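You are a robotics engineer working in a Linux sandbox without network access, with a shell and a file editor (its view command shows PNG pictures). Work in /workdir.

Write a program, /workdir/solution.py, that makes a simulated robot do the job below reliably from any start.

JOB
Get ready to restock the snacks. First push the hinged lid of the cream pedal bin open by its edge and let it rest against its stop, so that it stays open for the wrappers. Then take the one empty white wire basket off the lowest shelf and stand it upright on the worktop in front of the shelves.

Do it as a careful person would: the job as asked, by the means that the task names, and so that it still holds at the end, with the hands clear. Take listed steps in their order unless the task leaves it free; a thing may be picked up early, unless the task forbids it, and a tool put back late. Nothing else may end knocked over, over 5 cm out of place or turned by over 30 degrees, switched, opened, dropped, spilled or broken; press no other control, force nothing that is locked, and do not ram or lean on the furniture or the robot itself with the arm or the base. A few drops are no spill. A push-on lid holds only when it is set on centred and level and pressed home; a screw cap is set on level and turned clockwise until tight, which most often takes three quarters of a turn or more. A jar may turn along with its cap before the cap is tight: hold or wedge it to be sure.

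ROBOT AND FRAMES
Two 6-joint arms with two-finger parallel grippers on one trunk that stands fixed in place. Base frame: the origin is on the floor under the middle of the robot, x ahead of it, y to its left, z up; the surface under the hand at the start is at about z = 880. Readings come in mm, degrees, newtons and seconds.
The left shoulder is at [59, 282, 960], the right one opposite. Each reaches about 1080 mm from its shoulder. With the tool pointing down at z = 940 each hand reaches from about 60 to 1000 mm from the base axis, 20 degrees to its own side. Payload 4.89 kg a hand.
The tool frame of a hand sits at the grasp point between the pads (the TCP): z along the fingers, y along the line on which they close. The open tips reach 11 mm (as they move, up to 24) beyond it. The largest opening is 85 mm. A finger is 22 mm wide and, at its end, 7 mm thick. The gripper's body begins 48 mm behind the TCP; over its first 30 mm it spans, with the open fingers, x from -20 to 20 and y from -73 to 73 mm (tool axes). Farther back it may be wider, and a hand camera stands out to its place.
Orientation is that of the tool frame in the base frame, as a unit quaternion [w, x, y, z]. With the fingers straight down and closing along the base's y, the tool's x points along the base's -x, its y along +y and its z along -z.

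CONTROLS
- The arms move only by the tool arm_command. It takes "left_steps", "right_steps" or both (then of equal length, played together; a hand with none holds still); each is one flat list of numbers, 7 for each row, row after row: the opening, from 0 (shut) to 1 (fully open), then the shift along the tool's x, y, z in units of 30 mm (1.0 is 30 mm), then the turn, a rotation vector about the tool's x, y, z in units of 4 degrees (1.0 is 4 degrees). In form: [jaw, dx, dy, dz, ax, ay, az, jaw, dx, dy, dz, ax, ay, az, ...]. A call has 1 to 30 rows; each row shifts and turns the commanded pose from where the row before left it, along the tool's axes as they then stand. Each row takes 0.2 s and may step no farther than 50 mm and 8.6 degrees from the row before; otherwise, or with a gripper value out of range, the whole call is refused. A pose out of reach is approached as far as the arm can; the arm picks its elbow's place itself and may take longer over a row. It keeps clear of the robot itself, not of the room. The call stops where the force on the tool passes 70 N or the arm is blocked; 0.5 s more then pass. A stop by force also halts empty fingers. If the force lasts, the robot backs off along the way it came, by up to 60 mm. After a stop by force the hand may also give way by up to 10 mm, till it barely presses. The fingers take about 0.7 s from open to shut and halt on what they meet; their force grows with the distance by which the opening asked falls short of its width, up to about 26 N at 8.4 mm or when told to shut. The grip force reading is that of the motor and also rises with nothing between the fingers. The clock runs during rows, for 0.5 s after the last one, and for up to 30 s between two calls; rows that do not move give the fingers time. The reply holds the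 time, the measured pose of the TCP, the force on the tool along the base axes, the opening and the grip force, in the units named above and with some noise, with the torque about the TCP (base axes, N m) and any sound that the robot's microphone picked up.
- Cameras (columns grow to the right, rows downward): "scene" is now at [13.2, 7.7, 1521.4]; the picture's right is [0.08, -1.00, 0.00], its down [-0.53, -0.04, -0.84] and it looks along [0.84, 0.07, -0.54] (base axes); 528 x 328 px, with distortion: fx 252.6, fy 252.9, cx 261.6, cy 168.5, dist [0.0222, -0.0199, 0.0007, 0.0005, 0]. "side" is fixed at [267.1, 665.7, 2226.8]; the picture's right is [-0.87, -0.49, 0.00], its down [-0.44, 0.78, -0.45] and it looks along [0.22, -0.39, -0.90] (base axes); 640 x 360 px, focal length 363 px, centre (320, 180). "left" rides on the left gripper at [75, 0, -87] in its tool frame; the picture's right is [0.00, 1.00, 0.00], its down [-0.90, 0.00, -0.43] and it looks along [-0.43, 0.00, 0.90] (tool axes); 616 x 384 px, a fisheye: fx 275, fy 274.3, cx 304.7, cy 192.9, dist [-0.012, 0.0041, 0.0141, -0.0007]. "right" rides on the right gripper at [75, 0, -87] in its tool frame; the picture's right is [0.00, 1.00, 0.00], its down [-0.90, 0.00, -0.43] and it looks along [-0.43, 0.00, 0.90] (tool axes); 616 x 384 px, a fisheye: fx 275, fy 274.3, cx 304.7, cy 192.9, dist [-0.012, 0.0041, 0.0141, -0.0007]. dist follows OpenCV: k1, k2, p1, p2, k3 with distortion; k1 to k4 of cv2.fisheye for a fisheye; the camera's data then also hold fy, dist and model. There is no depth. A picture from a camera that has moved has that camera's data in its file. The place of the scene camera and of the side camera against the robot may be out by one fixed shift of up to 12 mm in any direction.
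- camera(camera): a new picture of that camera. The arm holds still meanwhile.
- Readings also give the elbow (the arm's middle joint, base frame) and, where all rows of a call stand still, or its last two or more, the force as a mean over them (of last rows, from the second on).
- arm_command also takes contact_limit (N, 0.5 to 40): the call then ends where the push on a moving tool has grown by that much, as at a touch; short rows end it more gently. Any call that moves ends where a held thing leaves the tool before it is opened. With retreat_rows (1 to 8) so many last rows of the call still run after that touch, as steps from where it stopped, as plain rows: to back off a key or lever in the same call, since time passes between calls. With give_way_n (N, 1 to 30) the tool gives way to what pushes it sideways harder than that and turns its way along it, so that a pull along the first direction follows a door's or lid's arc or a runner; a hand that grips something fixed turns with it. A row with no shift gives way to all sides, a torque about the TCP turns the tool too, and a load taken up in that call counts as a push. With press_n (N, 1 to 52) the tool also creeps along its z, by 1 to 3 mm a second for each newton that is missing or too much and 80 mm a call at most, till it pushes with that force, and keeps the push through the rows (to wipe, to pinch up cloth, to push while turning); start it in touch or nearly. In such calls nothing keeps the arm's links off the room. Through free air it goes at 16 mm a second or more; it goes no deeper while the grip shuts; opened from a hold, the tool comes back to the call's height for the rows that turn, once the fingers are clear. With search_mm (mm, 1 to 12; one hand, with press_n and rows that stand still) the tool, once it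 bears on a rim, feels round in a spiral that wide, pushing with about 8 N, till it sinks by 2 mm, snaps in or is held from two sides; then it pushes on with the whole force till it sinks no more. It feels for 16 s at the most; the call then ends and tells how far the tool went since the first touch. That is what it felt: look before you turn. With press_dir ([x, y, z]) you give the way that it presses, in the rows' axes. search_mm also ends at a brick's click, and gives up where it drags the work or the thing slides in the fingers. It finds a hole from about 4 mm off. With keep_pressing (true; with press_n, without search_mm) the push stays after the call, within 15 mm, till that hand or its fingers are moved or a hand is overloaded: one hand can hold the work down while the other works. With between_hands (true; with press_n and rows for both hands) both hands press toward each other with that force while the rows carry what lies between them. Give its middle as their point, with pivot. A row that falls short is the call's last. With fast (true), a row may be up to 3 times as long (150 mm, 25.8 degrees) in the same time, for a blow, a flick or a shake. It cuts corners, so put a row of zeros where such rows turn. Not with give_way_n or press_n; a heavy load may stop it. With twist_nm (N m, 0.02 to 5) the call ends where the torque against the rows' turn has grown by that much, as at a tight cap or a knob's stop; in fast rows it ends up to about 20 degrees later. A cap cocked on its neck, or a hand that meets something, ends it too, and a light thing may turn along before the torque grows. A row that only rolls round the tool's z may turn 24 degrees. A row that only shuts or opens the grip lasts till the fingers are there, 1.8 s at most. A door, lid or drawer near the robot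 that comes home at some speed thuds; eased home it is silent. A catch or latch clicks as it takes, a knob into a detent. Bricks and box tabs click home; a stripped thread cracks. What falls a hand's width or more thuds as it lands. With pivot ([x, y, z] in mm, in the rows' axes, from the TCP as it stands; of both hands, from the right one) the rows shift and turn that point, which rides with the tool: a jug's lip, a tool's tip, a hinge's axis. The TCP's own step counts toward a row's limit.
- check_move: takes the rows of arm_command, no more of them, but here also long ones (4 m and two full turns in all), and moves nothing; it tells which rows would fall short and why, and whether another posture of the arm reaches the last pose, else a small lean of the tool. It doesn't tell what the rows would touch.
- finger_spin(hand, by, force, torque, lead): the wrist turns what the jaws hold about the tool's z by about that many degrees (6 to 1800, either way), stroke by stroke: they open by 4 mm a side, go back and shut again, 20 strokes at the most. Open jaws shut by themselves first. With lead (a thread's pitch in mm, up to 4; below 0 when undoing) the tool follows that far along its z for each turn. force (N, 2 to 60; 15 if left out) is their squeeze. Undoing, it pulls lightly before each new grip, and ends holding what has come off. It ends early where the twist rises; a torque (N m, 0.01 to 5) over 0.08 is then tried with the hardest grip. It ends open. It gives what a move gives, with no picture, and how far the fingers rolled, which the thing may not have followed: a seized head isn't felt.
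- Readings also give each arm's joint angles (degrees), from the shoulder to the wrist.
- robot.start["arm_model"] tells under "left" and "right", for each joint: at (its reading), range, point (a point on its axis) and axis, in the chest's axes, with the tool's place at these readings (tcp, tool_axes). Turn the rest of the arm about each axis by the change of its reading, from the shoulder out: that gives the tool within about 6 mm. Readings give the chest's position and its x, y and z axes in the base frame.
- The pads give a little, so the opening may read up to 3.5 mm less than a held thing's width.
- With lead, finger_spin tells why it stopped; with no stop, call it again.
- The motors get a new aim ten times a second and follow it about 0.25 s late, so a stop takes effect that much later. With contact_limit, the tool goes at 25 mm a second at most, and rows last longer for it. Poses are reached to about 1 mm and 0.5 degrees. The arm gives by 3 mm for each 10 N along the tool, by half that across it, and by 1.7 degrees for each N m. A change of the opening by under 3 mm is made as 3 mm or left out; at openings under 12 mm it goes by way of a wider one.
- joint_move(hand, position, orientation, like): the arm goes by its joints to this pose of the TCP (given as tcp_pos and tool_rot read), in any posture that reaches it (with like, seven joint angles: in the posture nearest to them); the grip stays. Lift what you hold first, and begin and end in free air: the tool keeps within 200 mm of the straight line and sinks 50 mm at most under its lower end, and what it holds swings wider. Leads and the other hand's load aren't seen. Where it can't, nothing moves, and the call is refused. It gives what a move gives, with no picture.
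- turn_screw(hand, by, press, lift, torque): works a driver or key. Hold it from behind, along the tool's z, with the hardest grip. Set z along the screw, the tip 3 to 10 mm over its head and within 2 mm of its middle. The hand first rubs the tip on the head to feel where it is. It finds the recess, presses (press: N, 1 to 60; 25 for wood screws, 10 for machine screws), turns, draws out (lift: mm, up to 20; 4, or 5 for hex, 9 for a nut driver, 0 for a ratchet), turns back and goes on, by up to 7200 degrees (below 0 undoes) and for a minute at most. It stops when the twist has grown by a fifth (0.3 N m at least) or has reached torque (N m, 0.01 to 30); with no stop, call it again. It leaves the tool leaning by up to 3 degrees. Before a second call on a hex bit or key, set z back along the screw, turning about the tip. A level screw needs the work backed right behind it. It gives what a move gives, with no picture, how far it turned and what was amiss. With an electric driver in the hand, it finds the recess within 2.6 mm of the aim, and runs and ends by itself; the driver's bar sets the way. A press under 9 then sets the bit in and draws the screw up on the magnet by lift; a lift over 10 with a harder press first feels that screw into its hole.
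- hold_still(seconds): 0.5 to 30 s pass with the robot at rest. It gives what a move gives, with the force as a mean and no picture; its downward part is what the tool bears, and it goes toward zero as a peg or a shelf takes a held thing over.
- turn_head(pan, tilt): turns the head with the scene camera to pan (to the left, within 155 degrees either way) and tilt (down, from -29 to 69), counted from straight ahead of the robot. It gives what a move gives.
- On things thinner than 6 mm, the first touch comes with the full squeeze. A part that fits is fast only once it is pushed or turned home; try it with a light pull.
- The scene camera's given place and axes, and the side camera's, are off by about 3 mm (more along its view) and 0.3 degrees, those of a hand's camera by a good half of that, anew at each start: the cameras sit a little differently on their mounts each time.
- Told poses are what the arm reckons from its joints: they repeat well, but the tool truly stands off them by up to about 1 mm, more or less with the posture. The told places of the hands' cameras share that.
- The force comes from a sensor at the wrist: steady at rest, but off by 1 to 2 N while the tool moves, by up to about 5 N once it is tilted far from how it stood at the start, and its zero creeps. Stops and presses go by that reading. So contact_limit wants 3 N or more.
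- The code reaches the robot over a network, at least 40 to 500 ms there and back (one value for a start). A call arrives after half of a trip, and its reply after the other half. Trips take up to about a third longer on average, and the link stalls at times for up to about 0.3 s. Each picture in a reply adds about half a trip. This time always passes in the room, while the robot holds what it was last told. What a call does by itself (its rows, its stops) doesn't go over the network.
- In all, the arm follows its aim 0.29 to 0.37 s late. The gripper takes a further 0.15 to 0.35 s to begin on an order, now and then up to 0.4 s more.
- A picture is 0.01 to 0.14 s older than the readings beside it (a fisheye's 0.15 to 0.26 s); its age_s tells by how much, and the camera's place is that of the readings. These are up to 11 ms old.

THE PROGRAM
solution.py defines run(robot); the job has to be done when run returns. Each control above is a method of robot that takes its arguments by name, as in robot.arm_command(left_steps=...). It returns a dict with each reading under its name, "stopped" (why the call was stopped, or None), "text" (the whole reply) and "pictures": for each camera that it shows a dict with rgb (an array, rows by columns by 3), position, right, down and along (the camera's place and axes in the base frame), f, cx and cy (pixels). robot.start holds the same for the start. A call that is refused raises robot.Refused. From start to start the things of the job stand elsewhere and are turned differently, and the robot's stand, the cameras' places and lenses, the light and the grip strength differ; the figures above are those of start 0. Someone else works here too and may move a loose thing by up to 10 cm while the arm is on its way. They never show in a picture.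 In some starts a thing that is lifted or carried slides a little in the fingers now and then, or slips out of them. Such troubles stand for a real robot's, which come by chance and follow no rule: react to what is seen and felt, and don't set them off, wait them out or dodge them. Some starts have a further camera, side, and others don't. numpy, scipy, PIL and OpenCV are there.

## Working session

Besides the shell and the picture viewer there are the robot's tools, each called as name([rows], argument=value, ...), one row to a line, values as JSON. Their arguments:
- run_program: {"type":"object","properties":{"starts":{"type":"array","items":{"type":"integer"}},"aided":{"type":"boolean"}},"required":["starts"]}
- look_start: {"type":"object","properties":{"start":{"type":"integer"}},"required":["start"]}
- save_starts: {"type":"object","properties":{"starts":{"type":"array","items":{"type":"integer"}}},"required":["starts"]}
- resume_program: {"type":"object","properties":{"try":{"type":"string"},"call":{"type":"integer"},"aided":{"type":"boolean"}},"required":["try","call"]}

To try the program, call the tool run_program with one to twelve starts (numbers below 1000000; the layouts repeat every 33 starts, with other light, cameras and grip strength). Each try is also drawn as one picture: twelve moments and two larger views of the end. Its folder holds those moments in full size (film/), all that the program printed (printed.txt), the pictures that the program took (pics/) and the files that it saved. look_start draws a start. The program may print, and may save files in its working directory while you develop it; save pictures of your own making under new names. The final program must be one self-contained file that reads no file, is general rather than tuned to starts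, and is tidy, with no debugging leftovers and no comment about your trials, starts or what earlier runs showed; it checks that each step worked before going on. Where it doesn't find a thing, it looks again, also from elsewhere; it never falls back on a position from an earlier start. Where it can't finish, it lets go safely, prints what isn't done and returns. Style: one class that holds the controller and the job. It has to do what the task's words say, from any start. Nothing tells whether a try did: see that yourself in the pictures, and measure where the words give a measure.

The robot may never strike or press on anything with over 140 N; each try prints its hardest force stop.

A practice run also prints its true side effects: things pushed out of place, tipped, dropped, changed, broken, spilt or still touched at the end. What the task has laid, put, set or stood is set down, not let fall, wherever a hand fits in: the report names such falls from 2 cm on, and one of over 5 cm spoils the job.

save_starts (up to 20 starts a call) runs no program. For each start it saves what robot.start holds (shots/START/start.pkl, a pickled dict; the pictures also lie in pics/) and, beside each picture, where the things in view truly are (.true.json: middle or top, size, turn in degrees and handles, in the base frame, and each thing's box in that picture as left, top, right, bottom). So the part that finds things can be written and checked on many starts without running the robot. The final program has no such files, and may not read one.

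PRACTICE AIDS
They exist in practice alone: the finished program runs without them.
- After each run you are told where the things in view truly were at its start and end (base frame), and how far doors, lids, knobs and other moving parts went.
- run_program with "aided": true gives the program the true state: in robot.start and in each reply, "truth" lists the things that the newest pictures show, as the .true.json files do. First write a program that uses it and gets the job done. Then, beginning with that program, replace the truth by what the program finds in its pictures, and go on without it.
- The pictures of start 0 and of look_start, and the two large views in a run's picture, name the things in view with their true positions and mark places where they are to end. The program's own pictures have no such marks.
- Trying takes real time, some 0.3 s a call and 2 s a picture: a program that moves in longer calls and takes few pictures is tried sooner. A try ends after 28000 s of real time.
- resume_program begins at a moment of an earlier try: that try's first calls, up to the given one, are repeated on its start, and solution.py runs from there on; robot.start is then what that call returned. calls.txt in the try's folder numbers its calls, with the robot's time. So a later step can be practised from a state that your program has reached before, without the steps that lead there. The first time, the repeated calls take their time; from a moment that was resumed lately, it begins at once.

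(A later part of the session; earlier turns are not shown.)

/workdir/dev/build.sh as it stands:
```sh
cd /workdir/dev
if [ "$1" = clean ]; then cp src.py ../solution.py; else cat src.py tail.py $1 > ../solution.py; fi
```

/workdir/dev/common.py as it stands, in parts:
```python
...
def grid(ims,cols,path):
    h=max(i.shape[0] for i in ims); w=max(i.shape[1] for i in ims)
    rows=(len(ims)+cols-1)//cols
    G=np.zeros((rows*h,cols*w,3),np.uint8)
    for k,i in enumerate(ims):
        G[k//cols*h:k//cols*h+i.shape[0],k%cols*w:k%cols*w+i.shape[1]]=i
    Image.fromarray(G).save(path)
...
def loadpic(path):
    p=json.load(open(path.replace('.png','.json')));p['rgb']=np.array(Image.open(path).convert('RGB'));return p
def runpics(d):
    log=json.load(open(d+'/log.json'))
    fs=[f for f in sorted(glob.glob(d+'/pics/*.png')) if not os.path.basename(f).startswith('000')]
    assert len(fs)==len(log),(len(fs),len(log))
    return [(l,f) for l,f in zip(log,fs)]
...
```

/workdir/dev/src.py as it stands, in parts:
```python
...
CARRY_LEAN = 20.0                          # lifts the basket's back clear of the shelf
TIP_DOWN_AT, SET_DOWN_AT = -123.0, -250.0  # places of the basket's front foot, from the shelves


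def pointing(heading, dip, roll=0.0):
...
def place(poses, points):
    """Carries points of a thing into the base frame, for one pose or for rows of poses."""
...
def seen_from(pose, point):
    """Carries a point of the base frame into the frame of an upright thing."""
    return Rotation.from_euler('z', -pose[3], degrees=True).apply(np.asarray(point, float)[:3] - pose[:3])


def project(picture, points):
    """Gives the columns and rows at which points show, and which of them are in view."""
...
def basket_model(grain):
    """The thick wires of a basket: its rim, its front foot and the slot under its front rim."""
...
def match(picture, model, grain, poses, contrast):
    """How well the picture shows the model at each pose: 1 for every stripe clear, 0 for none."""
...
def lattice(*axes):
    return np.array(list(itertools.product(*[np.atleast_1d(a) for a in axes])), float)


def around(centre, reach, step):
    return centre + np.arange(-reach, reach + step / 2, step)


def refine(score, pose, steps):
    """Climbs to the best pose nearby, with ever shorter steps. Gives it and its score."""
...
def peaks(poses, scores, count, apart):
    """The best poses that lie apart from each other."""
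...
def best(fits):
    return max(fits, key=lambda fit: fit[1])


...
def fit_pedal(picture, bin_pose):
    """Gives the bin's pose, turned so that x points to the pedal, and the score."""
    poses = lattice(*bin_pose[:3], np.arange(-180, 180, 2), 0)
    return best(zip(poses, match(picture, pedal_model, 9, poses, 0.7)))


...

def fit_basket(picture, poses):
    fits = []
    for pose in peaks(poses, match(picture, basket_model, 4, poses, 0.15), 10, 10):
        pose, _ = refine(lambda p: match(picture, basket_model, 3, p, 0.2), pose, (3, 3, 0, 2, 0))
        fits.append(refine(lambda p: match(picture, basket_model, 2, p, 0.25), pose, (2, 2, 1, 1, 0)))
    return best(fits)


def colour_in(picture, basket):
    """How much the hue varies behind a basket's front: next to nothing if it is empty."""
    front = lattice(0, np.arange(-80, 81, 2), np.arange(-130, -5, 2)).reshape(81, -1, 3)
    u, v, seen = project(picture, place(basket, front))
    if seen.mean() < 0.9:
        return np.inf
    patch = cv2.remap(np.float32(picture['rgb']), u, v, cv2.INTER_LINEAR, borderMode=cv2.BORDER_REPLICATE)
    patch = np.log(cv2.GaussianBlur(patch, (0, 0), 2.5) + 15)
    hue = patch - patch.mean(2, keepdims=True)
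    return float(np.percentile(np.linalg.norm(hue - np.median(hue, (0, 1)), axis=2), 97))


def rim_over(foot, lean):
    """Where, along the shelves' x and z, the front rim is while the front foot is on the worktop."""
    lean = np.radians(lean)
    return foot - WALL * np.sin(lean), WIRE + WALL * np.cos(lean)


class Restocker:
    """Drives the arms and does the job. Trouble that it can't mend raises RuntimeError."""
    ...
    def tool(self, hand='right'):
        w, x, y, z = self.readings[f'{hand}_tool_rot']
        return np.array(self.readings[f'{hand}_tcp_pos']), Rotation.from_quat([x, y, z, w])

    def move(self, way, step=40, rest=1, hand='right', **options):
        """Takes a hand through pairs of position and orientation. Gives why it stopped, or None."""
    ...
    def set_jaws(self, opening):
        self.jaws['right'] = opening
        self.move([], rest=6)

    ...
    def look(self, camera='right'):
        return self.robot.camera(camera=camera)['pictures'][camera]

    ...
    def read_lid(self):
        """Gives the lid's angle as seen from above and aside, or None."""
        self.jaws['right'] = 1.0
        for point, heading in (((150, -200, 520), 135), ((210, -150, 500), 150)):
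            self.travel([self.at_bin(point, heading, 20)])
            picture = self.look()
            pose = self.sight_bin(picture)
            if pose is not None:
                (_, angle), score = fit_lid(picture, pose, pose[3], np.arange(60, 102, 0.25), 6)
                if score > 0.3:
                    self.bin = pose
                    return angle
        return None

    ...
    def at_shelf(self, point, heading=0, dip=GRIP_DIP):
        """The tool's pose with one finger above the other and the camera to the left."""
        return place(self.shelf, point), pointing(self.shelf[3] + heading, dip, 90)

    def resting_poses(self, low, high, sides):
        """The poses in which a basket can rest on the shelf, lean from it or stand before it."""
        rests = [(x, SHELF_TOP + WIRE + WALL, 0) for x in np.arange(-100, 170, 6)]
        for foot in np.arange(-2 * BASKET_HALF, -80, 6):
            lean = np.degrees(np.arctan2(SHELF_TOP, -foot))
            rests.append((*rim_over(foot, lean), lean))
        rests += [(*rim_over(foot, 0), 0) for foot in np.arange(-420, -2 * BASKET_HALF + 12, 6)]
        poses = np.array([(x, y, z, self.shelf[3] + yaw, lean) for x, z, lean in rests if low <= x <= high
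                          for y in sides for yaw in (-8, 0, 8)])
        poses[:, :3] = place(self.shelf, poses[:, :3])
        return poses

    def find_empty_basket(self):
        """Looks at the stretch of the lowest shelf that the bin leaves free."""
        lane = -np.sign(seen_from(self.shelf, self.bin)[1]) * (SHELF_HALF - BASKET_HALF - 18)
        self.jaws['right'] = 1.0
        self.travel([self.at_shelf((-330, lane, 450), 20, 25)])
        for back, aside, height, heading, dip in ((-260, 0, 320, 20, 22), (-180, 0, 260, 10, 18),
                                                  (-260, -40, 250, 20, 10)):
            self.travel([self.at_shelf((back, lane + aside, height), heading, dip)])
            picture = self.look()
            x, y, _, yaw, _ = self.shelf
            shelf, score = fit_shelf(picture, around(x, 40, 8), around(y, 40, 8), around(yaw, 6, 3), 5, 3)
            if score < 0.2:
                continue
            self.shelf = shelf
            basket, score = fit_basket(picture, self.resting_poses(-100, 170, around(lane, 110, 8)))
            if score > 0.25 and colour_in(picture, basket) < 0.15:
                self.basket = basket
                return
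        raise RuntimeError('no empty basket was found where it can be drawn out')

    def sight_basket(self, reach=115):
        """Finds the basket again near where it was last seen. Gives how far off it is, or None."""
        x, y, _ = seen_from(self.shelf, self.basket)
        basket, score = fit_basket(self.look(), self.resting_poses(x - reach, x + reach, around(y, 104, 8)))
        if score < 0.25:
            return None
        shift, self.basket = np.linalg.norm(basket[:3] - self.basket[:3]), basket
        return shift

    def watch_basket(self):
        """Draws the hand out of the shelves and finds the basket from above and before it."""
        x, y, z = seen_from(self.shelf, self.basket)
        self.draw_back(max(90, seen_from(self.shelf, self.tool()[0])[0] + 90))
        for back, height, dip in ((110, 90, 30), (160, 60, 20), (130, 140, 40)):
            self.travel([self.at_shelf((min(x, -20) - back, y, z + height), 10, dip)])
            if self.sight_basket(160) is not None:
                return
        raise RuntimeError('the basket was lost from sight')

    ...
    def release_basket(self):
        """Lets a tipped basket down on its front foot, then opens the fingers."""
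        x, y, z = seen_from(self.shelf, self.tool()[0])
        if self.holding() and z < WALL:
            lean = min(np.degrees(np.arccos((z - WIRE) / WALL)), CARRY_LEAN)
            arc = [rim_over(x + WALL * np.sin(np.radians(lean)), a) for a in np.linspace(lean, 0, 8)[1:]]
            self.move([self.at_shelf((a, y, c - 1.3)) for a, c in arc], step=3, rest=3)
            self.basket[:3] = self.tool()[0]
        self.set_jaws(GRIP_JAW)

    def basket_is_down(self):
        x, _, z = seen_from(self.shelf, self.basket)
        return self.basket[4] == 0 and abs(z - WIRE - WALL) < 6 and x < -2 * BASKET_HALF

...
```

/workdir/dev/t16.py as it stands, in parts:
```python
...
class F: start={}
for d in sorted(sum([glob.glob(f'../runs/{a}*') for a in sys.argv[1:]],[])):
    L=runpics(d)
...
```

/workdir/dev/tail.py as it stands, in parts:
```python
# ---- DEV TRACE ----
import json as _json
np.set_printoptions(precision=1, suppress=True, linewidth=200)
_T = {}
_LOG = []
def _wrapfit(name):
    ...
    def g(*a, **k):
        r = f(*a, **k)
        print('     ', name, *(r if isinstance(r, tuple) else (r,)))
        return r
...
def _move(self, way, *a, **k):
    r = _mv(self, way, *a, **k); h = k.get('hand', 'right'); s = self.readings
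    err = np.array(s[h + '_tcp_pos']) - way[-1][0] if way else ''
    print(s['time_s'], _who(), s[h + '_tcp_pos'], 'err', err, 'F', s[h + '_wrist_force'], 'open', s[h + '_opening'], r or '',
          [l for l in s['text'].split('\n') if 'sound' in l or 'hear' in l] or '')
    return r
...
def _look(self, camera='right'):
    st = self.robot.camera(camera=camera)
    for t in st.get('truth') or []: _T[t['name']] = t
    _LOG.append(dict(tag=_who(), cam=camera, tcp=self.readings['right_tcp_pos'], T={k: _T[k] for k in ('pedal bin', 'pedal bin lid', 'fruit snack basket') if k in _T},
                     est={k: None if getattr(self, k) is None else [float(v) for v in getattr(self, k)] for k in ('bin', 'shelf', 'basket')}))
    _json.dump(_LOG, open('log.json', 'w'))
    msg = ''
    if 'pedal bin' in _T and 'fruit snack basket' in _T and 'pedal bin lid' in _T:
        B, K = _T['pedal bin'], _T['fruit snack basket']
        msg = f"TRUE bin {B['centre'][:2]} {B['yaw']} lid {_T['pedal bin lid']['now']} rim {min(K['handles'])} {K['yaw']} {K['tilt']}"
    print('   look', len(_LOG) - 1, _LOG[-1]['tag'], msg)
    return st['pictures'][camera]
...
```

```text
truly, at the end (base frame, mm): pedal bin lid middle [660.0, 368.0, 1354.0], turned to 94.0 degrees (shut 0.0, open 94.0); fruit snack basket middle [764.0, -117.0, 955.0], turned 91.0 degrees; worktop in front of the shelves top [685.0, 100.0, 880.0], turned -90.0 degrees; pedal middle [660.0, 70.0, 919.0], turned to -0.0 degrees (shut 0.0, open 6.0); jar lid middle [800.0, -330.0, 972.0], turned -80.0 degrees; popping corn jar middle [800.0, -330.0, 927.0], turned -80.0 degrees; pedal bin middle [660.0, 220.0, 1052.0], turned 0.0 degrees
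truly, parts that move: pedal bin lid turns from 0 (shut) to 94 (open) degrees: -0 at the start, -0 to 94 on the way, 94 at the end; pedal turns from 0 (shut) to 6 (open) degrees: -0 at the start, -0 to -0 on the way, -0 at the end; dial turns from 0 (shut) to 355 (open) degrees: 0 at the start, 0 to 0 on the way, 0 at the end; top right pantry counter drawer slides from 0 (shut) to 705 (open) mm: 0 at the start, 0 to 0 on the way, 0 at the end
2841843709
      fit_lid [-90.   93.2] 0.7074622617262258
50.3 find_empty_basket<fetch_basket [583.5, -103.9, 1330.2] err [0.3 0.2 0.2] F [1.9, -2.1, -4.0] open 84.8  
52.2 find_empty_basket<fetch_basket [653.0, -105.1, 1199.8] err [-0.2 -0.4 -0.2] F [1.5, -2.6, -4.5] open 84.8  
   look 5 find_empty_basket<fetch_basket TRUE bin [660.0, 220.0] 0.0 lid 94.0 rim [956.0, -119.0, 1068.0] 90.0 0
      fit_shelf [926.   99.  880.   -0.2   0. ] 0.4656914323160039
      fit_basket [ 959.5 -119.2 1067.2    0.     0. ] 0.6596276176618339
      colour_in 0.04843920096755028
56.0 grip_basket<fetch_basket [850.1, -119.2, 1072.7] err [ 0.1 -0.5 -0.5] F [1.7, -2.9, -5.1] open 34.4  
   look 6 sight_basket<grip_basket TRUE bin [660.0, 220.0] 0.0 lid 94.0 rim [956.0, -119.0, 1068.0] 90.0 0
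      fit_basket [ 958.2 -119.7 1068.8    0.8    0. ] 0.766318182528823
60.2 grip_basket<fetch_basket [888.3, -119.3, 1074.9] err [0.1 0.1 0.2] F [1.9, -3.7, -3.9] open 34.4  
   look 7 sight_basket<grip_basket TRUE bin [660.0, 220.0] 0.0 lid 94.0 rim [956.0, -119.0, 1068.0] 90.0 0
      fit_basket [ 957.5 -119.3 1069.    -0.2    0. ] 0.7037593001160017
65.5 grip_basket<fetch_basket [957.5, -119.7, 1069.2] err [-0.  -0.4  0.2] F [2.2, -3.0, -4.6] open 34.4  
68.2 set_jaws<grip_basket [957.6, -119.7, 1068.8] err  F [1.9, -3.0, -4.5] open 4.5  
   look 8 sight_basket<grip_basket TRUE bin [660.0, 220.0] 0.0 lid 94.0 rim [956.0, -119.0, 1069.0] 90.0 0
      fit_basket [ 956.3 -117.3 1071.     0.     0. ] 0.44283574291448485
76.5 carry_basket<fetch_basket [816.8, -118.1, 1071.7] err [-0.2  1.   0.7] F [1.8, -3.3, -7.0] open 4.5  
81.0 carry_basket<fetch_basket [752.1, -119.4, 1021.7] err [-0.  -0.6  2.5] F [2.6, -5.0, -2.5] open 4.5  
87.2 carry_basket<fetch_basket [624.7, -118.6, 1017.4] err [-0.4 -0.4 -0.8] F [3.5, -2.9, -2.8] open 4.5  
92.9 release_basket<fetch_basket [673.4, -118.8, 1027.2] err [-1.2  0.   0.5] F [0.7, -3.6, -0.8] open 4.5  
96.5 set_jaws<release_basket [673.4, -118.8, 1027.2] err  F [2.2, -3.2, -4.8] open 33.9  
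98.4 draw_back<watch_basket [584.1, -118.7, 1025.9] err [ 0.7 -0.3 -1.3] F [2.3, -2.8, -5.2] open 33.9  
100.1 watch_basket<fetch_basket [562.6, -118.7, 1116.8] err [-0.8 -0.4 -0.4] F [1.9, -2.0, -4.7] open 33.9  
   look 9 sight_basket<watch_basket TRUE bin [660.0, 220.0] 0.0 lid 94.0 rim [671.0, -118.0, 1028.0] 91.0 0
      fit_basket [ 673.5 -117.8 1029.2    0.5    0. ] 0.578015629706909
Done: the bin's lid is open and the empty basket stands on the worktop.

start 22: the program ran to its end; ended at 92 s after 32 calls; force stops 0; side effects: none; picture: runs/009_start22/film.png
truly, at the start (base frame, mm): pedal bin lid middle [610.0, 219.0, 1243.0], turned to -0.0 degrees (shut 0.0, open 94.0); fruit snack basket middle [1018.0, -119.0, 995.0], turned -92.0 degrees; worktop in front of the shelves top [635.0, 100.0, 880.0], turned -90.0 degrees; jar lid middle [750.0, -330.0, 972.0], turned -80.0 degrees; pedal bin middle [610.0, 220.0, 1052.0], turned 0.0 degrees; popping corn jar middle [750.0, -330.0, 927.0], turned -80.0 degrees; pedal middle [610.0, 70.0, 919.0], turned to -0.0 degrees (shut 0.0, open 6.0)
truly, at the end (base frame, mm): pedal bin lid middle [610.0, 368.0, 1354.0], turned to 94.0 degrees (shut 0.0, open 94.0); fruit snack basket middle [712.0, -117.0, 955.0], turned -91.0 degrees; worktop in front of the shelves top [635.0, 100.0, 880.0], turned -90.0 degrees; pedal middle [610.0, 70.0, 919.0], turned to -0.0 degrees (shut 0.0, open 6.0); jar lid middle [750.0, -330.0, 972.0], turned -80.0 degrees; popping corn jar middle [750.0, -330.0, 927.0], turned -80.0 degrees; pedal bin middle [610.0, 220.0, 1052.0], turned 0.0 degrees
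truly, parts that move: pedal bin lid turns from 0 (shut) to 94 (open) degrees: -0 at the start, -0 to 94 on the way, 94 at the end; pedal turns from 0 (shut) to 6 (open) degrees: -0 at the start, -0 to -0 on the way, -0 at the end; dial turns from 0 (shut) to 355 (open) degrees: 0 at the start, 0 to 0 on the way, 0 at the end; top right pantry counter drawer slides from 0 (shut) to 705 (open) mm: 0 at the start, 0 to 0 on the way, 0 at the end
 0.33655382159921643
      fit_lid [-90.  94.] 0.7600851741864568
44.5 find_empty_basket<fetch_basket [547.2, -116.1, 1330.5] err [0.3 0.8 0.5] F [0.9, 0.0, 2.1] open 85.1  
46.2 find_empty_basket<fetch_basket [617.6, -116.5, 1200.2] err [ 0.7 -0.2  0.2] F [0.7, -0.1, 2.0] open 85.1  
   look 5 find_empty_basket<fetch_basket TRUE bin [610.0, 220.0] 0.0 lid 94.0 rim [926.0, -116.0, 1068.0] -92.0 0
      fit_shelf [874.  96. 880.   0.   0.] 0.44003694088771267
      fit_basket [ 930.5 -115.5 1066.5   -2.5    0. ] 0.7027269064841517
      colour_in 0.06229773536324501
49.5 grip_basket<fetch_basket [798.6, -114.8, 1071.6] err [-0.4  0.7 -0.9] F [-0.5, -0.3, 3.2] open 33.9  
   look 6 sight_basket<grip_basket TRUE bin [610.0, 220.0] 0.0 lid 94.0 rim [926.0, -116.0, 1068.0] -92.0 0
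      fit_basket [ 926.5 -116.  1069.2   -0.5    0. ] 0.7608441614567178
53.8 grip_basket<fetch_basket [856.5, -116.1, 1076.1] err [ 0.  -0.1  0.8] F [-0.7, -0.1, 3.3] open 33.9  
   look 7 sight_basket<grip_basket TRUE bin [610.0, 220.0] 0.0 lid 94.0 rim [926.0, -116.0, 1068.0] -92.0 0
      fit_basket [ 926.5 -115.5 1067.8   -2.2    0. ] 0.7098244323049397
58.5 grip_basket<fetch_basket [926.3, -115.2, 1067.6] err [-0.2  0.3 -0.2] F [-1.2, 0.0, 2.5] open 33.9  
61.1 set_jaws<grip_basket [926.4, -115.2, 1067.9] err  F [-0.3, -0.3, 4.7] open 4.5  
   look 8 sight_basket<grip_basket TRUE bin [610.0, 220.0] 0.0 lid 94.0 rim [925.0, -116.0, 1068.0] -92.0 0
      fit_basket [ 925.  -114.5 1068.5   -1.8    0. ] 0.4770622665727929
69.7 carry_basket<fetch_basket [765.8, -115.7, 1069.6] err [-0.2 -0.5 -1.4] F [-0.3, 0.5, 0.5] open 4.5  
73.8 carry_basket<fetch_basket [702.2, -114.9, 1021.0] err [1.1 0.3 1.8] F [0.3, -1.3, 6.3] open 4.5  
80.0 carry_basket<fetch_basket [573.5, -115.9, 1017.4] err [-0.6 -0.7 -0.8] F [0.3, -0.5, 5.6] open 4.5  
85.5 release_basket<fetch_basket [621.5, -115.0, 1027.6] err [-1.9  0.9  0.9] F [-2.7, -0.2, 8.5] open 4.5  
88.9 set_jaws<release_basket [621.5, -114.9, 1027.7] err  F [-0.9, -0.1, 2.5] open 33.9  
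90.7 draw_back<watch_basket [533.1, -116.2, 1025.9] err [ 1.6 -0.9 -1.8] F [-0.6, -0.1, 2.6] open 33.9  
92.2 watch_basket<fetch_basket [511.4, -114.9, 1117.4] err [-0.1  0.1 -0.2] F [0.3, 0.6, 2.4] open 33.9  
   look 9 sight_basket<watch_basket TRUE bin [610.0, 220.0] 0.0 lid 94.0 rim [620.0, -116.0, 1028.0] -91.0 0
      fit_basket [ 620.5 -114.8 1029.8   -0.8    0. ] 0.6580023763666444
Done: the bin's lid is open and the empty basket stands on the worktop.

start 14: the program ran to its end; ended at 85 s after 31 calls; force stops 0; side effects: none; picture: runs/009_start14/film.png
truly, at the start (base frame, mm): pedal bin lid middle [710.0, 169.0, 1243.0], turned to -0.0 degrees (shut 0.0, open 94.0); fruit snack basket middle [1059.0, -163.0, 995.0], turned -93.0 degrees; pedal bin middle [710.0, 170.0, 1052.0], turned 0.0 degrees; jar lid middle [850.0, -380.0, 972.0], turned -80.0 degrees
truly, at the end (base frame, mm): pedal bin lid middle [710.0, 318.0, 1354.0], turned to 94.0 degrees (shut 0.0, open 94.0); fruit snack basket middle [812.0, -161.0, 955.0], turned -91.0 degrees; worktop in front of the shelves top [735.0, 50.0, 880.0], turned -90.0 degrees; pedal middle [710.0, 20.0, 919.0], turned to -0.0 degrees (shut 0.0, open 6.0); jar lid middle [850.0, -380.0, 972.0], turned -80.0 degrees; pedal bin middle [710.0, 170.0, 1052.0], turned 0.0 degrees; popping corn jar middle [850.0, -380.0, 927.0], turned -80.0 degrees; jar lid middle [1010.0, 7.0, 1041.0], turned -86.0 degrees
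truly, parts that move: pedal bin lid turns from 0 (shut) to 94 (open) degrees: -0 at the start, -0 to 94 on the way, 94 at the end; pedal turns from 0 (shut) to 6 (open) degrees: -0 at the start, -0 to -0 on the way, -0 at the end; dial turns from 0 (shut) to 355 (open) degrees: 0 at the start, 0 to 0 on the way, 0 at the end; top right pantry counter drawer slides from 0 (shut) to 705 (open) mm: 0 at the start, 0 to 0 on the way, 0 at the end
.1] F [-4.6, -2.9, 0.2] open 0.0  
41.2 read_lid<open_lid [511.1, 19.6, 1400.8] err [0.1 0.6 0.8] F [-4.0, -1.6, 1.1] open 85.3  
   look 4 read_lid<open_lid TRUE bin [710.0, 170.0] 0.0 lid 94.0 rim [967.0, -158.0, 1068.0] -93.0 0
      fit_bin [708. 167. 880.   0.   0.] 0.3194785946451463
      fit_lid [-90.  94.] 0.723754986551614
44.9 find_empty_basket<fetch_basket [642.2, -162.4, 1329.7] err [-0.7 -1.  -0.3] F [-3.5, -0.5, 0.9] open 85.3  
46.5 find_empty_basket<fetch_basket [712.9, -161.0, 1199.8] err [-0.   0.1 -0.2] F [-3.9, -1.5, 1.2] open 85.3  
   look 5 find_empty_basket<fetch_basket TRUE bin [710.0, 170.0] 0.0 lid 94.0 rim [967.0, -158.0, 1068.0] -93.0 0
      fit_shelf [972.  49. 880.   0.   0.] 0.4333173286327562
      fit_basket [ 968.  -157.8 1065.    -2.2    0. ] 0.6923658928380525
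      colour_in 0.044527504593133926
49.6 grip_basket<fetch_basket [893.3, -158.7, 1071.2] err [ 0.3 -0.9  0.2] F [-4.4, -0.6, 0.2] open 33.6  
   look 6 sight_basket<grip_basket TRUE bin [710.0, 170.0] 0.0 lid 94.0 rim [967.0, -158.0, 1068.0] -93.0 0
      fit_basket [ 967.2 -157.8 1066.2   -2.5    0. ] 0.7016590488856795
54.3 grip_basket<fetch_basket [966.8, -158.1, 1066.2] err [-0.5 -0.3 -0. ] F [-4.3, -1.1, 0.4] open 33.6  
56.8 set_jaws<grip_basket [967.7, -158.4, 1066.8] err  F [-4.4, -0.9, -0.1] open 4.3  
   look 7 sight_basket<grip_basket TRUE bin [710.0, 170.0] 0.0 lid 94.0 rim [966.0, -159.0, 1068.0] -93.0 0
      fit_basket [ 966.5 -156.5 1065.8   -2.5    0. ] 0.45780341914880346
62.9 carry_basket<fetch_basket [863.7, -157.7, 1070.7] err [-0.3  0.7 -0.3] F [-3.9, -1.3, -1.6] open 4.3  
67.1 carry_basket<fetch_basket [799.0, -159.7, 1020.2] err [-0.1 -1.3  1. ] F [-2.8, -0.8, 3.5] open 4.3  
73.0 carry_basket<fetch_basket [672.7, -158.8, 1017.1] err [ 0.6 -0.4 -1.1] F [-2.8, -1.5, 1.9] open 4.3  
78.4 release_basket<fetch_basket [721.8, -158.9, 1026.9] err [-0.8 -0.1  0.2] F [-5.2, -1.9, 3.3] open 4.3  
81.7 set_jaws<release_basket [721.8, -158.9, 1026.9] err  F [-4.4, -1.0, 0.0] open 33.9  
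83.3 draw_back<watch_basket [632.2, -158.9, 1025.8] err [ 0.4  0.2 -1.1] F [-4.6, -1.0, -0.4] open 33.9  
84.8 watch_basket<fetch_basket [611.6, -158.4, 1117.1] err [-0.2  0.5  0.2] F [-3.0, -0.7, 0.7] open 33.9  
   look 8 sight_basket<watch_basket TRUE bin [710.0, 170.0] 0.0 lid 94.0 rim [720.0, -159.0, 1028.0] -91.0 0
      fit_basket [ 720.  -158.6 1026.5   -0.8    0. ] 0.6105402322106845
Done: the bin's lid is open and the empty basket stands on the worktop.

start 7: the program ran to its end; ended at 89 s after 30 calls; force stops 0; side effects: none; picture: runs/009_start7/film.png
truly, at the start (base frame, mm): pedal bin lid middle [560.0, 119.0, 1243.0], turned to -0.0 degrees (shut 0.0, open 94.0); fruit snack basket middle [919.0, -213.0, 995.0], turned -93.0 degrees; worktop in front of the shelves top [585.0, 0.0, 880.0], turned -90.0 degrees; jar lid middle [700.0, -430.0, 972.0], turned -80.0 degrees; pedal bin middle [560.0, 120.0, 1052.0], turned 0.0 degrees; popping corn jar middle [700.0, -430.0, 927.0], turned -80.0 degrees; pedal middle [560.0, -30.0, 919.0], turned to -0.0 degrees (shut 0.0, open 6.0); chopped peanut jar middle [878.0, -53.0, 1236.0], turned -90.0 degrees; wooden jar lid middle [878.0, -53.0, 1286.0], turned -90.0 degrees; almond jar middle [955.0, -239.0, 1259.0], turned -90.0 degrees
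truly, at the end (base frame, mm): pedal bin lid middle [560.0, 268.0, 1354.0], turned to 94.0 degrees (shut 0.0, open 94.0); fruit snack basket middle [664.0, -211.0, 955.0], turned -91.0 degrees; worktop in front of the shelves top [585.0, 0.0, 880.0], turned -90.0 degrees; pedal middle [560.0, -30.0, 919.0], turned to -0.0 degrees (shut 0.0, open 6.0); jar lid middle [700.0, -430.0, 972.0], turned -80.0 degrees; pedal bin middle [560.0, 120.0, 1052.0], turned 0.0 degrees; popping corn jar middle [700.0, -430.0, 927.0], turned -80.0 degrees; jar lid middle [874.0, -43.0, 1045.0], turned -87.0 degrees
truly, parts that move: pedal bin lid turns from 0 (shut) to 94 (open) degrees: -0 at the start, -0 to 94 on the way, 94 at the end; pedal turns from 0 (shut) to 6 (open) degrees: -0 at the start, -0 to -0 on the way, -0 at the end; dial turns from 0 (shut) to 355 (open) degrees: 0 at the start, 0 to 0 on the way, 0 at the end; top right pantry counter drawer slides from 0 (shut) to 705 (open) mm: 0 at the start, 0 to 0 on the way, 0 at the end
, -1.3] open 0.0  
41.4 read_lid<open_lid [360.4, -26.5, 1398.9] err [-0.9  1.2 -1.1] F [-1.7, -0.6, 0.0] open 85.3  
   look 4 read_lid<open_lid TRUE bin [560.0, 120.0] 0.0 lid 94.0 rim [827.0, -208.0, 1068.0] -93.0 0
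      fit_bin [554. 117. 880.   0.   0.] 0.30711644277550126
      fit_lid [-89.5  93.8] 0.6759399680392236
45.5 find_empty_basket<fetch_basket [478.7, -203.0, 1330.0] err [-1.2 -0.1  0. ] F [-1.2, -0.8, 0.0] open 85.3  
47.4 find_empty_basket<fetch_basket [549.4, -202.3, 1199.9] err [-0.5 -0.  -0.1] F [-1.6, -0.8, -0.4] open 85.3  
   look 5 find_empty_basket<fetch_basket TRUE bin [560.0, 120.0] 0.0 lid 94.0 rim [827.0, -208.0, 1068.0] -93.0 0
      fit_shelf [824.    1.  880.    0.2   0. ] 0.4797764128741315
      fit_basket [ 830.7 -205.7 1066.    -2.8    0. ] 0.7460257173390401
      colour_in 0.04174920916557312
50.9 grip_basket<fetch_basket [750.4, -206.0, 1071.9] err [ 0.5  0.1 -0.1] F [-3.2, -1.2, -1.1] open 34.1  
   look 6 sight_basket<grip_basket TRUE bin [560.0, 120.0] 0.0 lid 94.0 rim [827.0, -208.0, 1068.0] -93.0 0
      fit_basket [ 828.7 -206.7 1068.5   -2.5    0. ] 0.7226359019662287
56.3 grip_basket<fetch_basket [828.4, -206.9, 1068.5] err [-0.3 -0.2  0. ] F [-3.2, -1.4, -0.8] open 34.1  
59.0 set_jaws<grip_basket [828.5, -207.0, 1068.1] err  F [-3.1, -1.4, -0.6] open 4.4  
   look 7 sight_basket<grip_basket TRUE bin [560.0, 120.0] 0.0 lid 94.0 rim [827.0, -209.0, 1069.0] -93.0 0
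      fit_basket [ 828.2 -205.9 1069.8   -2.5    0. ] 0.4509226488499114
65.9 carry_basket<fetch_basket [716.7, -207.4, 1071.3] err [-0.2  0.1  0.3] F [-2.3, -1.7, -2.6] open 4.4  
70.3 carry_basket<fetch_basket [652.2, -208.3, 1020.7] err [ 0.2 -0.5  1.5] F [-1.2, -1.8, 1.9] open 4.4  
76.5 carry_basket<fetch_basket [525.1, -209.0, 1017.6] err [ 0.1 -0.7 -0.6] F [-1.5, -1.7, 0.9] open 4.4  
82.1 release_basket<fetch_basket [573.5, -207.9, 1026.9] err [-1.5  0.9  0.2] F [-3.7, -2.3, 2.8] open 4.4  
85.6 set_jaws<release_basket [573.5, -207.8, 1026.9] err  F [-3.3, -1.4, -0.6] open 34.1  
87.5 draw_back<watch_basket [484.7, -208.9, 1026.4] err [ 1.2 -0.6 -0.5] F [-2.7, -1.6, -0.6] open 34.1  
89.1 watch_basket<fetch_basket [462.3, -208.9, 1116.1] err [-1.2 -0.5 -0.8] F [-1.2, -0.6, -1.1] open 34.1  
   look 8 sight_basket<watch_basket TRUE bin [560.0, 120.0] 0.0 lid 94.0 rim [572.0, -210.0, 1028.0] -91.0 0
      fit_basket [ 574.4 -206.4 1028.    -0.8    0. ] 0.6385897115492736
Done: the bin's lid is open and the empty basket stands on the worktop.
```

```bash
cd /workdir/dev; cat > t17.py <<'E'
from common import runpics,loadpic,glob,grid
import src,sys
from src import *
ims=[]
for d,ks in (('009_start6',(7,8,22)),('009_start19',(5,6,19)),('009_start23',(6,7,8))):
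    L=runpics('../runs/'+d)
    for k in ks:
        l,f=L[k];p=loadpic(f);H=np.array(sorted(l['T']['fruit snack basket']['handles']));X=H[1]-H[0]
        q=np.array([*H[0],np.degrees(np.arctan2(X[1],X[0])),np.degrees(np.arcsin(X[2]/np.linalg.norm(X)))])
        rows,_=basket_model(2);u,v,s=project(p,place(q,rows[:,0].reshape(-1,3)))
        im=p['rgb'].copy()
        for a,b in zip(u[::2],v[::2]):cv2.circle(im,(int(round(a)),int(round(b))),1,(255,0,0),-1)
        cv2.putText(im,f"{d} {k} {match(p,basket_model,2,q[None],.25)[0]:.2f}",(5,15),0,.5,(255,255,0));ims.append(im)
grid(ims,3,'a.png')
E
python t17.py; grep -E "look|fit_basket" ../runs/009_start6/printed.txt | sed -n 6,18p | cut -c1-130
```

```text
   look 5 find_empty_basket<fetch_basket TRUE bin [660.0, 270.0] 0.0 lid 94.0 rim [918.0, -58.0, 1068.0] -93.0 0
      fit_basket [ 916.6  -57.2 1070.    -2.     0. ] 0.7201556615986823
   look 6 sight_basket<grip_basket TRUE bin [660.0, 270.0] 0.0 lid 94.0 rim [918.0, -58.0, 1068.0] -93.0 0
      fit_basket [ 916.2  -57.3 1071.2   -2.     0. ] 0.7096415877218087
   look 7 sight_basket<watch_basket TRUE bin [660.0, 270.0] 0.0 lid 94.0 rim [947.0, -68.0, 1068.0] -93.0 0
      fit_basket [ 946.1  -65.9 1070.5   -2.8    0. ] 0.7395808003782738
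   look 8 sight_basket<grip_basket TRUE bin [660.0, 270.0] 0.0 lid 94.0 rim [947.0, -68.0, 1068.0] -93.0 0
      fit_basket [ 945.7  -66.3 1070.5   -2.     0. ] 0.7762923340260464
   look 9 sight_basket<grip_basket TRUE bin [660.0, 270.0] 0.0 lid 94.0 rim [947.0, -68.0, 1068.0] -93.0 0
      fit_basket [ 944.8  -66.1 1071.2   -2.5    0. ] 0.7376589592622586
   look 10 sight_basket<grip_basket TRUE bin [660.0, 270.0] 0.0 lid 94.0 rim [948.0, -68.0, 1070.0] -92.0 1
      fit_basket [ 965.3  -71.9 1068.     1.5    0. ] 0.33412258904680897
   look 11 sight_basket<watch_basket TRUE bin [660.0, 270.0] 0.0 lid 94.0 rim [946.0, -68.0, 1068.0] -92.0 0
```

View /workdir/dev/a.png

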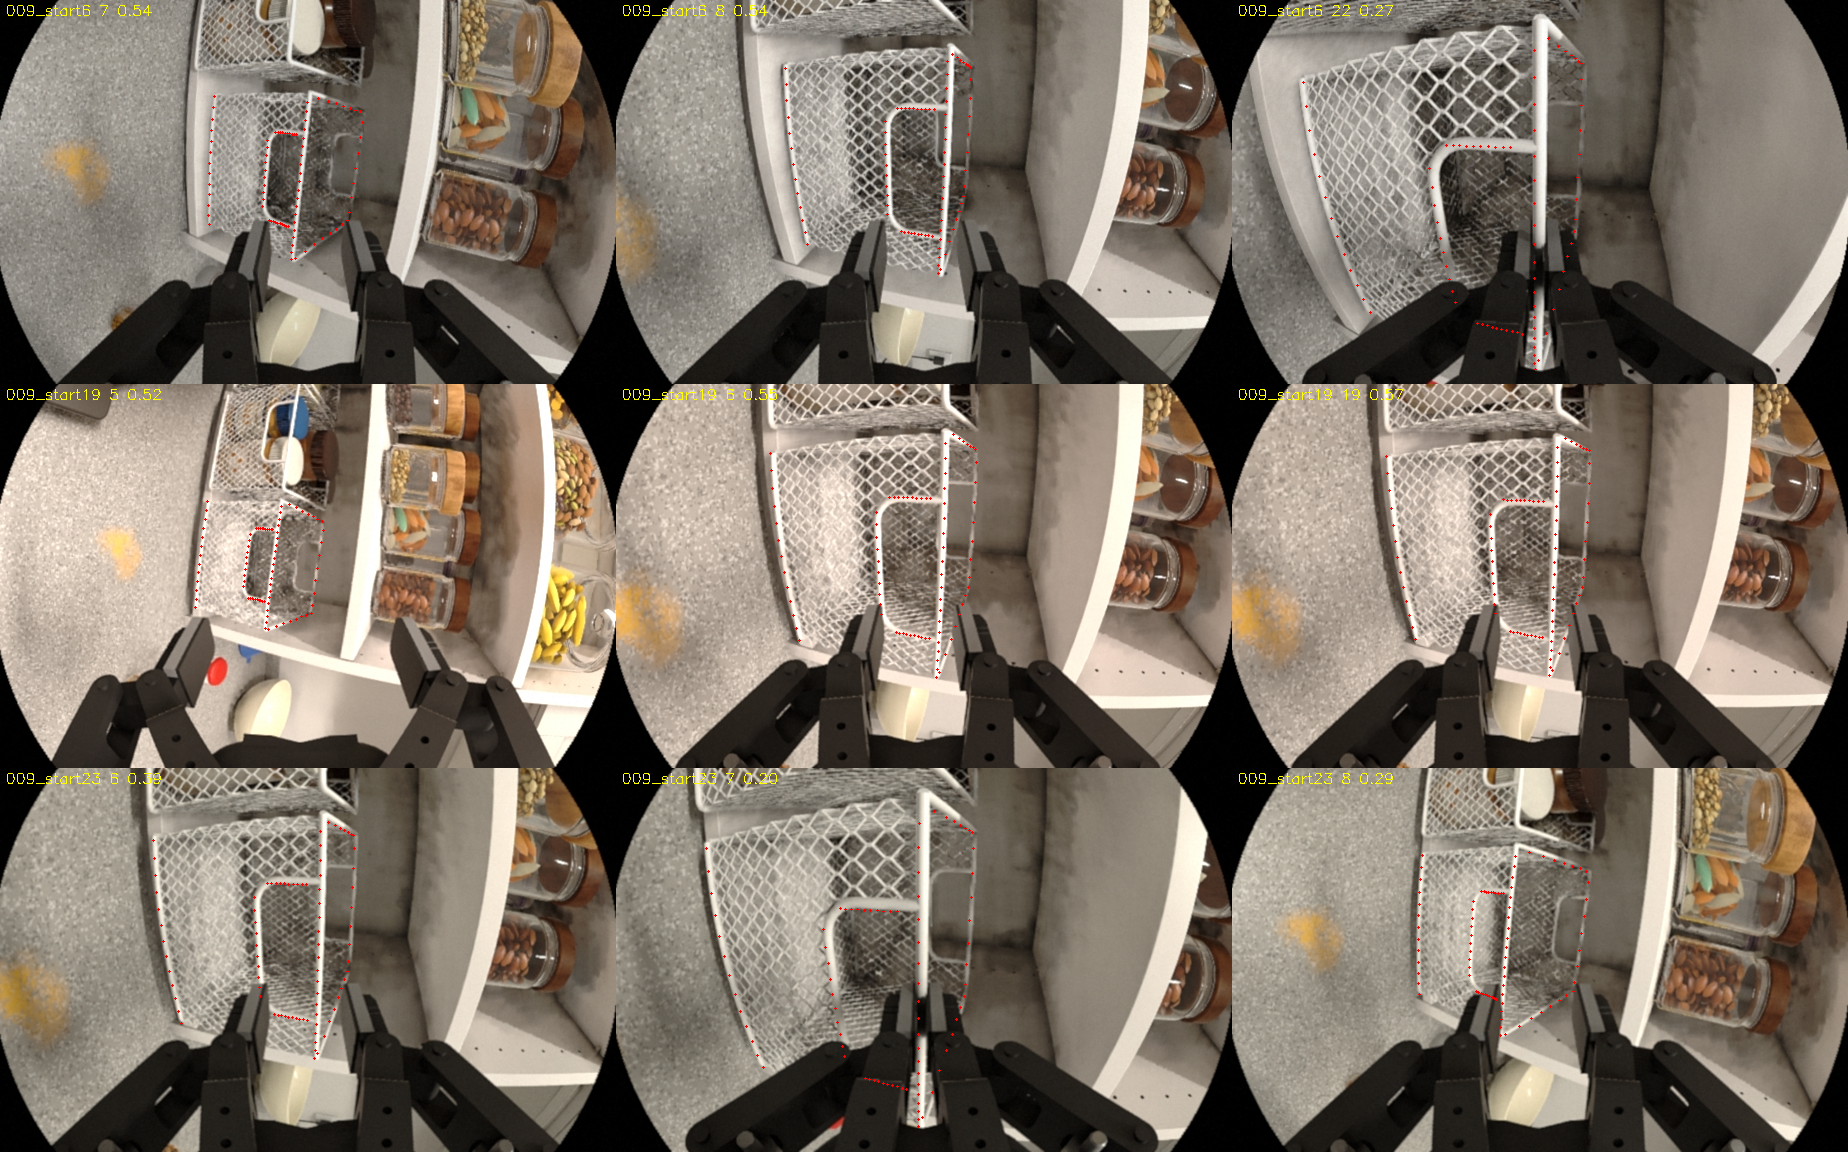

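```bash
cd /workdir/dev; grep -n -A4 "look 6 " ../runs/009_start6/printed.txt | cut -c1-150; python - <<'E'
s=open('src.py').read()
old=s[s.index("def fit_basket(picture, poses):"):s.index("def colour_in")]
new='''def fit_basket(picture, poses, *guesses):
    def score(grain, contrast):
        return lambda p: match(picture, basket_model, grain, p, contrast)
    starts = peaks(poses, score(4, 0.15)(poses), 16, 10) + list(guesses)
    rough = sorted((refine(score(3, 0.2), pose, (3, 3, 2, 2, 0)) for pose in starts), key=lambda fit: -fit[1])
    return best(refine(score(2, 0.25), pose, (2, 2, 1, 1, 1)) for pose, _ in rough[:4])


'''
s=s.replace(old,new)
s=s.replace("""        poses = np.array([(x, y, z, self.shelf[3] + yaw, lean) for x, z, lean in rests if low <= x <= high
                          for y in sides for yaw in (-8, 0, 8)])""","""        poses = np.array([(x, y, z + sag, self.shelf[3] + yaw, lean) for x, z, lean in rests if low <= x <= high
                          for y in sides for sag in (-5, -1, 3) for yaw in (-7, 0, 7)])""")
s=s.replace("""        basket, score = fit_basket(self.look(), self.resting_poses(x - reach, x + reach, around(y, 104, 8)))
""","""        poses = self.resting_poses(x - reach, x + reach, around(y, 104, 8))
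        basket, score = fit_basket(self.look(), poses, self.basket)
""")
s=s.replace("return self.basket[4] == 0 and abs","return abs(self.basket[4]) < 4 and abs")
open('src.py','w').write(s)
E
cat > t18.py <<'E'
from common import runpics,loadpic,glob
import src,sys,time
from src import *
from multiprocessing import Pool
np.set_printoptions(precision=1,suppress=True,linewidth=200)
cv2.setNumThreads(1)
class F: start={}
def one(a):
    d,k,l,f,shelf=a
    p=loadpic(f);r=Restocker(F);r.shelf=np.array(shelf)
    H=np.array(sorted(l['T']['fruit snack basket']['handles']));X=H[1]-H[0]
    q=np.array([*H[0],np.degrees(np.arctan2(X[1],X[0])),np.degrees(np.arcsin(X[2]/np.linalg.norm(X)))])
    x,y,_=seen_from(r.shelf,q);t=time.time();rs=np.random.RandomState(k)
    poses=r.resting_poses(-100,170,around(-212,110,8)) if 'find_empty' in l['tag'] else r.resting_poses(x-160,x+160,around(y+rs.uniform(-4,4),104,8))
    b,sc=fit_basket(p,poses);t=time.time()-t
    far=poses[np.abs(poses[:,:2]-q[:2]).max(1)>30];g,gs=fit_basket(p,far)
    held=np.linalg.norm(np.array(l['tcp'])-q[:3])<25
    return d[8:],k,('held' if held else l['tag'][-12:]),b-q,sc,gs if np.linalg.norm(g[:3]-b[:3])>8 else 0,t
J=[]
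for d in sorted(sum([glob.glob(f'../runs/{a}*') for a in sys.argv[1:]],[])):
    L=runpics(d)
    J+=[(d,k,l,f,L[-1][0]['est']['shelf']) for k,(l,f) in enumerate(L) if 'basket' in l['tag']]
R=Pool().map(one,J)
for tag in sorted({r[2] for r in R}):
    S=[r for r in R if r[2]==tag];E=np.array([r[3] for r in S])
    print(tag,len(S),'mean',E.mean(0),'max',np.abs(E).max(0),'score %.2f..%.2f'%(min(r[4] for r in S),max(r[4] for r in S)),'ghost %.2f'%max(r[5] for r in S),'t %.1f'%max(r[6] for r in S))
    for r in S:
        if np.abs(r[3][:3]).max()>7 or r[4]-r[5]<.08:print('    ',r[0],r[1],r[3],'%.2f %.2f'%r[4:6])
E
nproc; time python t18.py 008 009
```

```text
32:   look 6 sight_basket<grip_basket TRUE bin [660.0, 270.0] 0.0 lid 94.0 rim [918.0, -58.0, 1068.0] -93.0 0
33-      fit_basket [ 916.2  -57.3 1071.2   -2.     0. ] 0.7096415877218087
34-55.2 grip_basket<fetch_basket [916.4, -56.8, 1071.0] err [ 0.2  0.5 -0.2] F [1.6, 0.5, -0.1] open 34.5  
35-57.7 set_jaws<grip_basket [916.3, -56.8, 1071.1] err  F [1.6, 0.6, 0.4] open 0.0  
36-60.1 set_jaws<release_basket [916.3, -56.8, 1071.2] err  F [1.8, 0.7, 0.6] open 34.0  
2
<grip_basket 43 mean [ 1.9 -0.3  0.8  0.4 -0.2] max [6.  2.9 4.  1.9 0.8] score 0.67..0.80 ghost 0.63 t 4.6
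fetch_basket 15 mean [ 3.1  1.  -1.4  0.2 -0.1] max [10.7  3.5  4.8  2.5  1.2] score 0.44..0.79 ghost 0.51 t 4.6
     009_start30 5 [10.7 -0.1 -4.8  1.1 -0.8] 0.67 0.44
held 20 mean [ 1.1  1.6  1.2  0.  -0.2] max [4.6 3.9 3.5 0.6 0.8] score 0.42..0.56 ghost 0.50 t 3.8
     008_start1 7 [ 1.4 -0.8  3.  -0.3 -0.5] 0.56 0.50
watch_basket 22 mean [ 1.9  1.2  0.5 -0.  -0.1] max [5.9 3.2 3.2 0.6 0.5] score 0.53..0.76 ghost 0.44 t 4.1
real	4m22.736s
user	6m21.889s
sys	0m3.333s
```

```bash
cd /workdir/dev; python - <<'E'
s=open('src.py').read()
def rep(a,b):
    global s
    assert s.count(a)==1,(a,s.count(a))
    s=s.replace(a,b)
rep("""    \"\"\"Gives the bin's pose, turned so that x points to the pedal, and the score.\"\"\"
    poses = lattice(*bin_pose[:3], np.arange(-180, 180, 2), 0)""","""    \"\"\"Gives the bin's pose, turned to a pedal on the right hand's side, and the score.\"\"\"
    poses = lattice(*bin_pose[:3], around(-90, 50, 2), 0)""")
rep("if score > 0.3:\n                    self.bin = pose","if score > 0.42:\n                    self.bin = pose")
rep("if score > 0.25 and colour_in","if score > BASKET_SEEN and colour_in")
rep("if score < 0.25:\n            return None","if score < BASKET_SEEN:\n            return None")
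rep("if self.sight_basket(160) is not None:","if self.sight_basket(reach=np.inf) is not None:")
rep("np.linspace(lean, 0, 8)[1:]]","np.linspace(lean, -3, 9)[1:]]")
rep("c - 1.3))","c - 1.8))")
rep("from the shelves\n","from the shelves\nBASKET_SEEN = 0.35                         # the least score of a basket that is really there\n")
open('src.py','w').write(s)
t=open('tail.py').read()
t=t.replace("import json as _json\n","import json as _json\ndef _p(*a):\n    print(*a, file=open('trace.txt', 'a'))\n")
t=t.replace("        print('     ', name","        _p('     ', name").replace("    print(s['time_s']","    _p(s['time_s']").replace("    print('   look'","    _p('   look'")
open('tail.py','w').write(t)
E
cat > tail2.py <<'E'

# ---- DEV FAULTS ----
_run = Restocker.run
def _frun(self):
    pan = self.readings['head pan, tilt'][0]
    table = {4.5: (80, 'pull'), 0.7: (40, 'lean'), 3.3: (86, 'drag'), -4.1: (None, 'down')}
    lid, slip = table[min(table, key=lambda k: abs(k - pan))]
    print('FAULTS', lid, slip)
    state = dict(lid=lid, slip=slip)
    push = self.push_lid
    def push_lid(a, b):
        if state['lid']: b, state['lid'] = state['lid'], None
        push(a, b)
    self.push_lid = push_lid
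    carry = self.carry_basket
    def carry_basket():
        kind, state['slip'] = state['slip'], None
        if not kind: return carry()
        x, y, z = seen_from(self.shelf, self.tool()[0]); P = lambda a, c: self.at_shelf((a, y, c))
        way = [P(x, 191), P(-55, 191)] if kind == 'pull' else [P(x, 191), P(-108, 191)]
        if kind in ('lean', 'drag'): way.append(P(*rim_over(-123, 20)))
        if kind == 'drag': way.append(P(*rim_over(-172, 20)))
        self.move(way, step=8)
        self.set_jaws(0.4)
        self.basket[:3] = self.tool()[0]
    self.carry_basket = carry_basket
    _run(self)
Restocker.run = _frun
E
sh build.sh tail2.py; python -c "import ast;ast.parse(open('../solution.py').read())"
```

```text
(no output)
```

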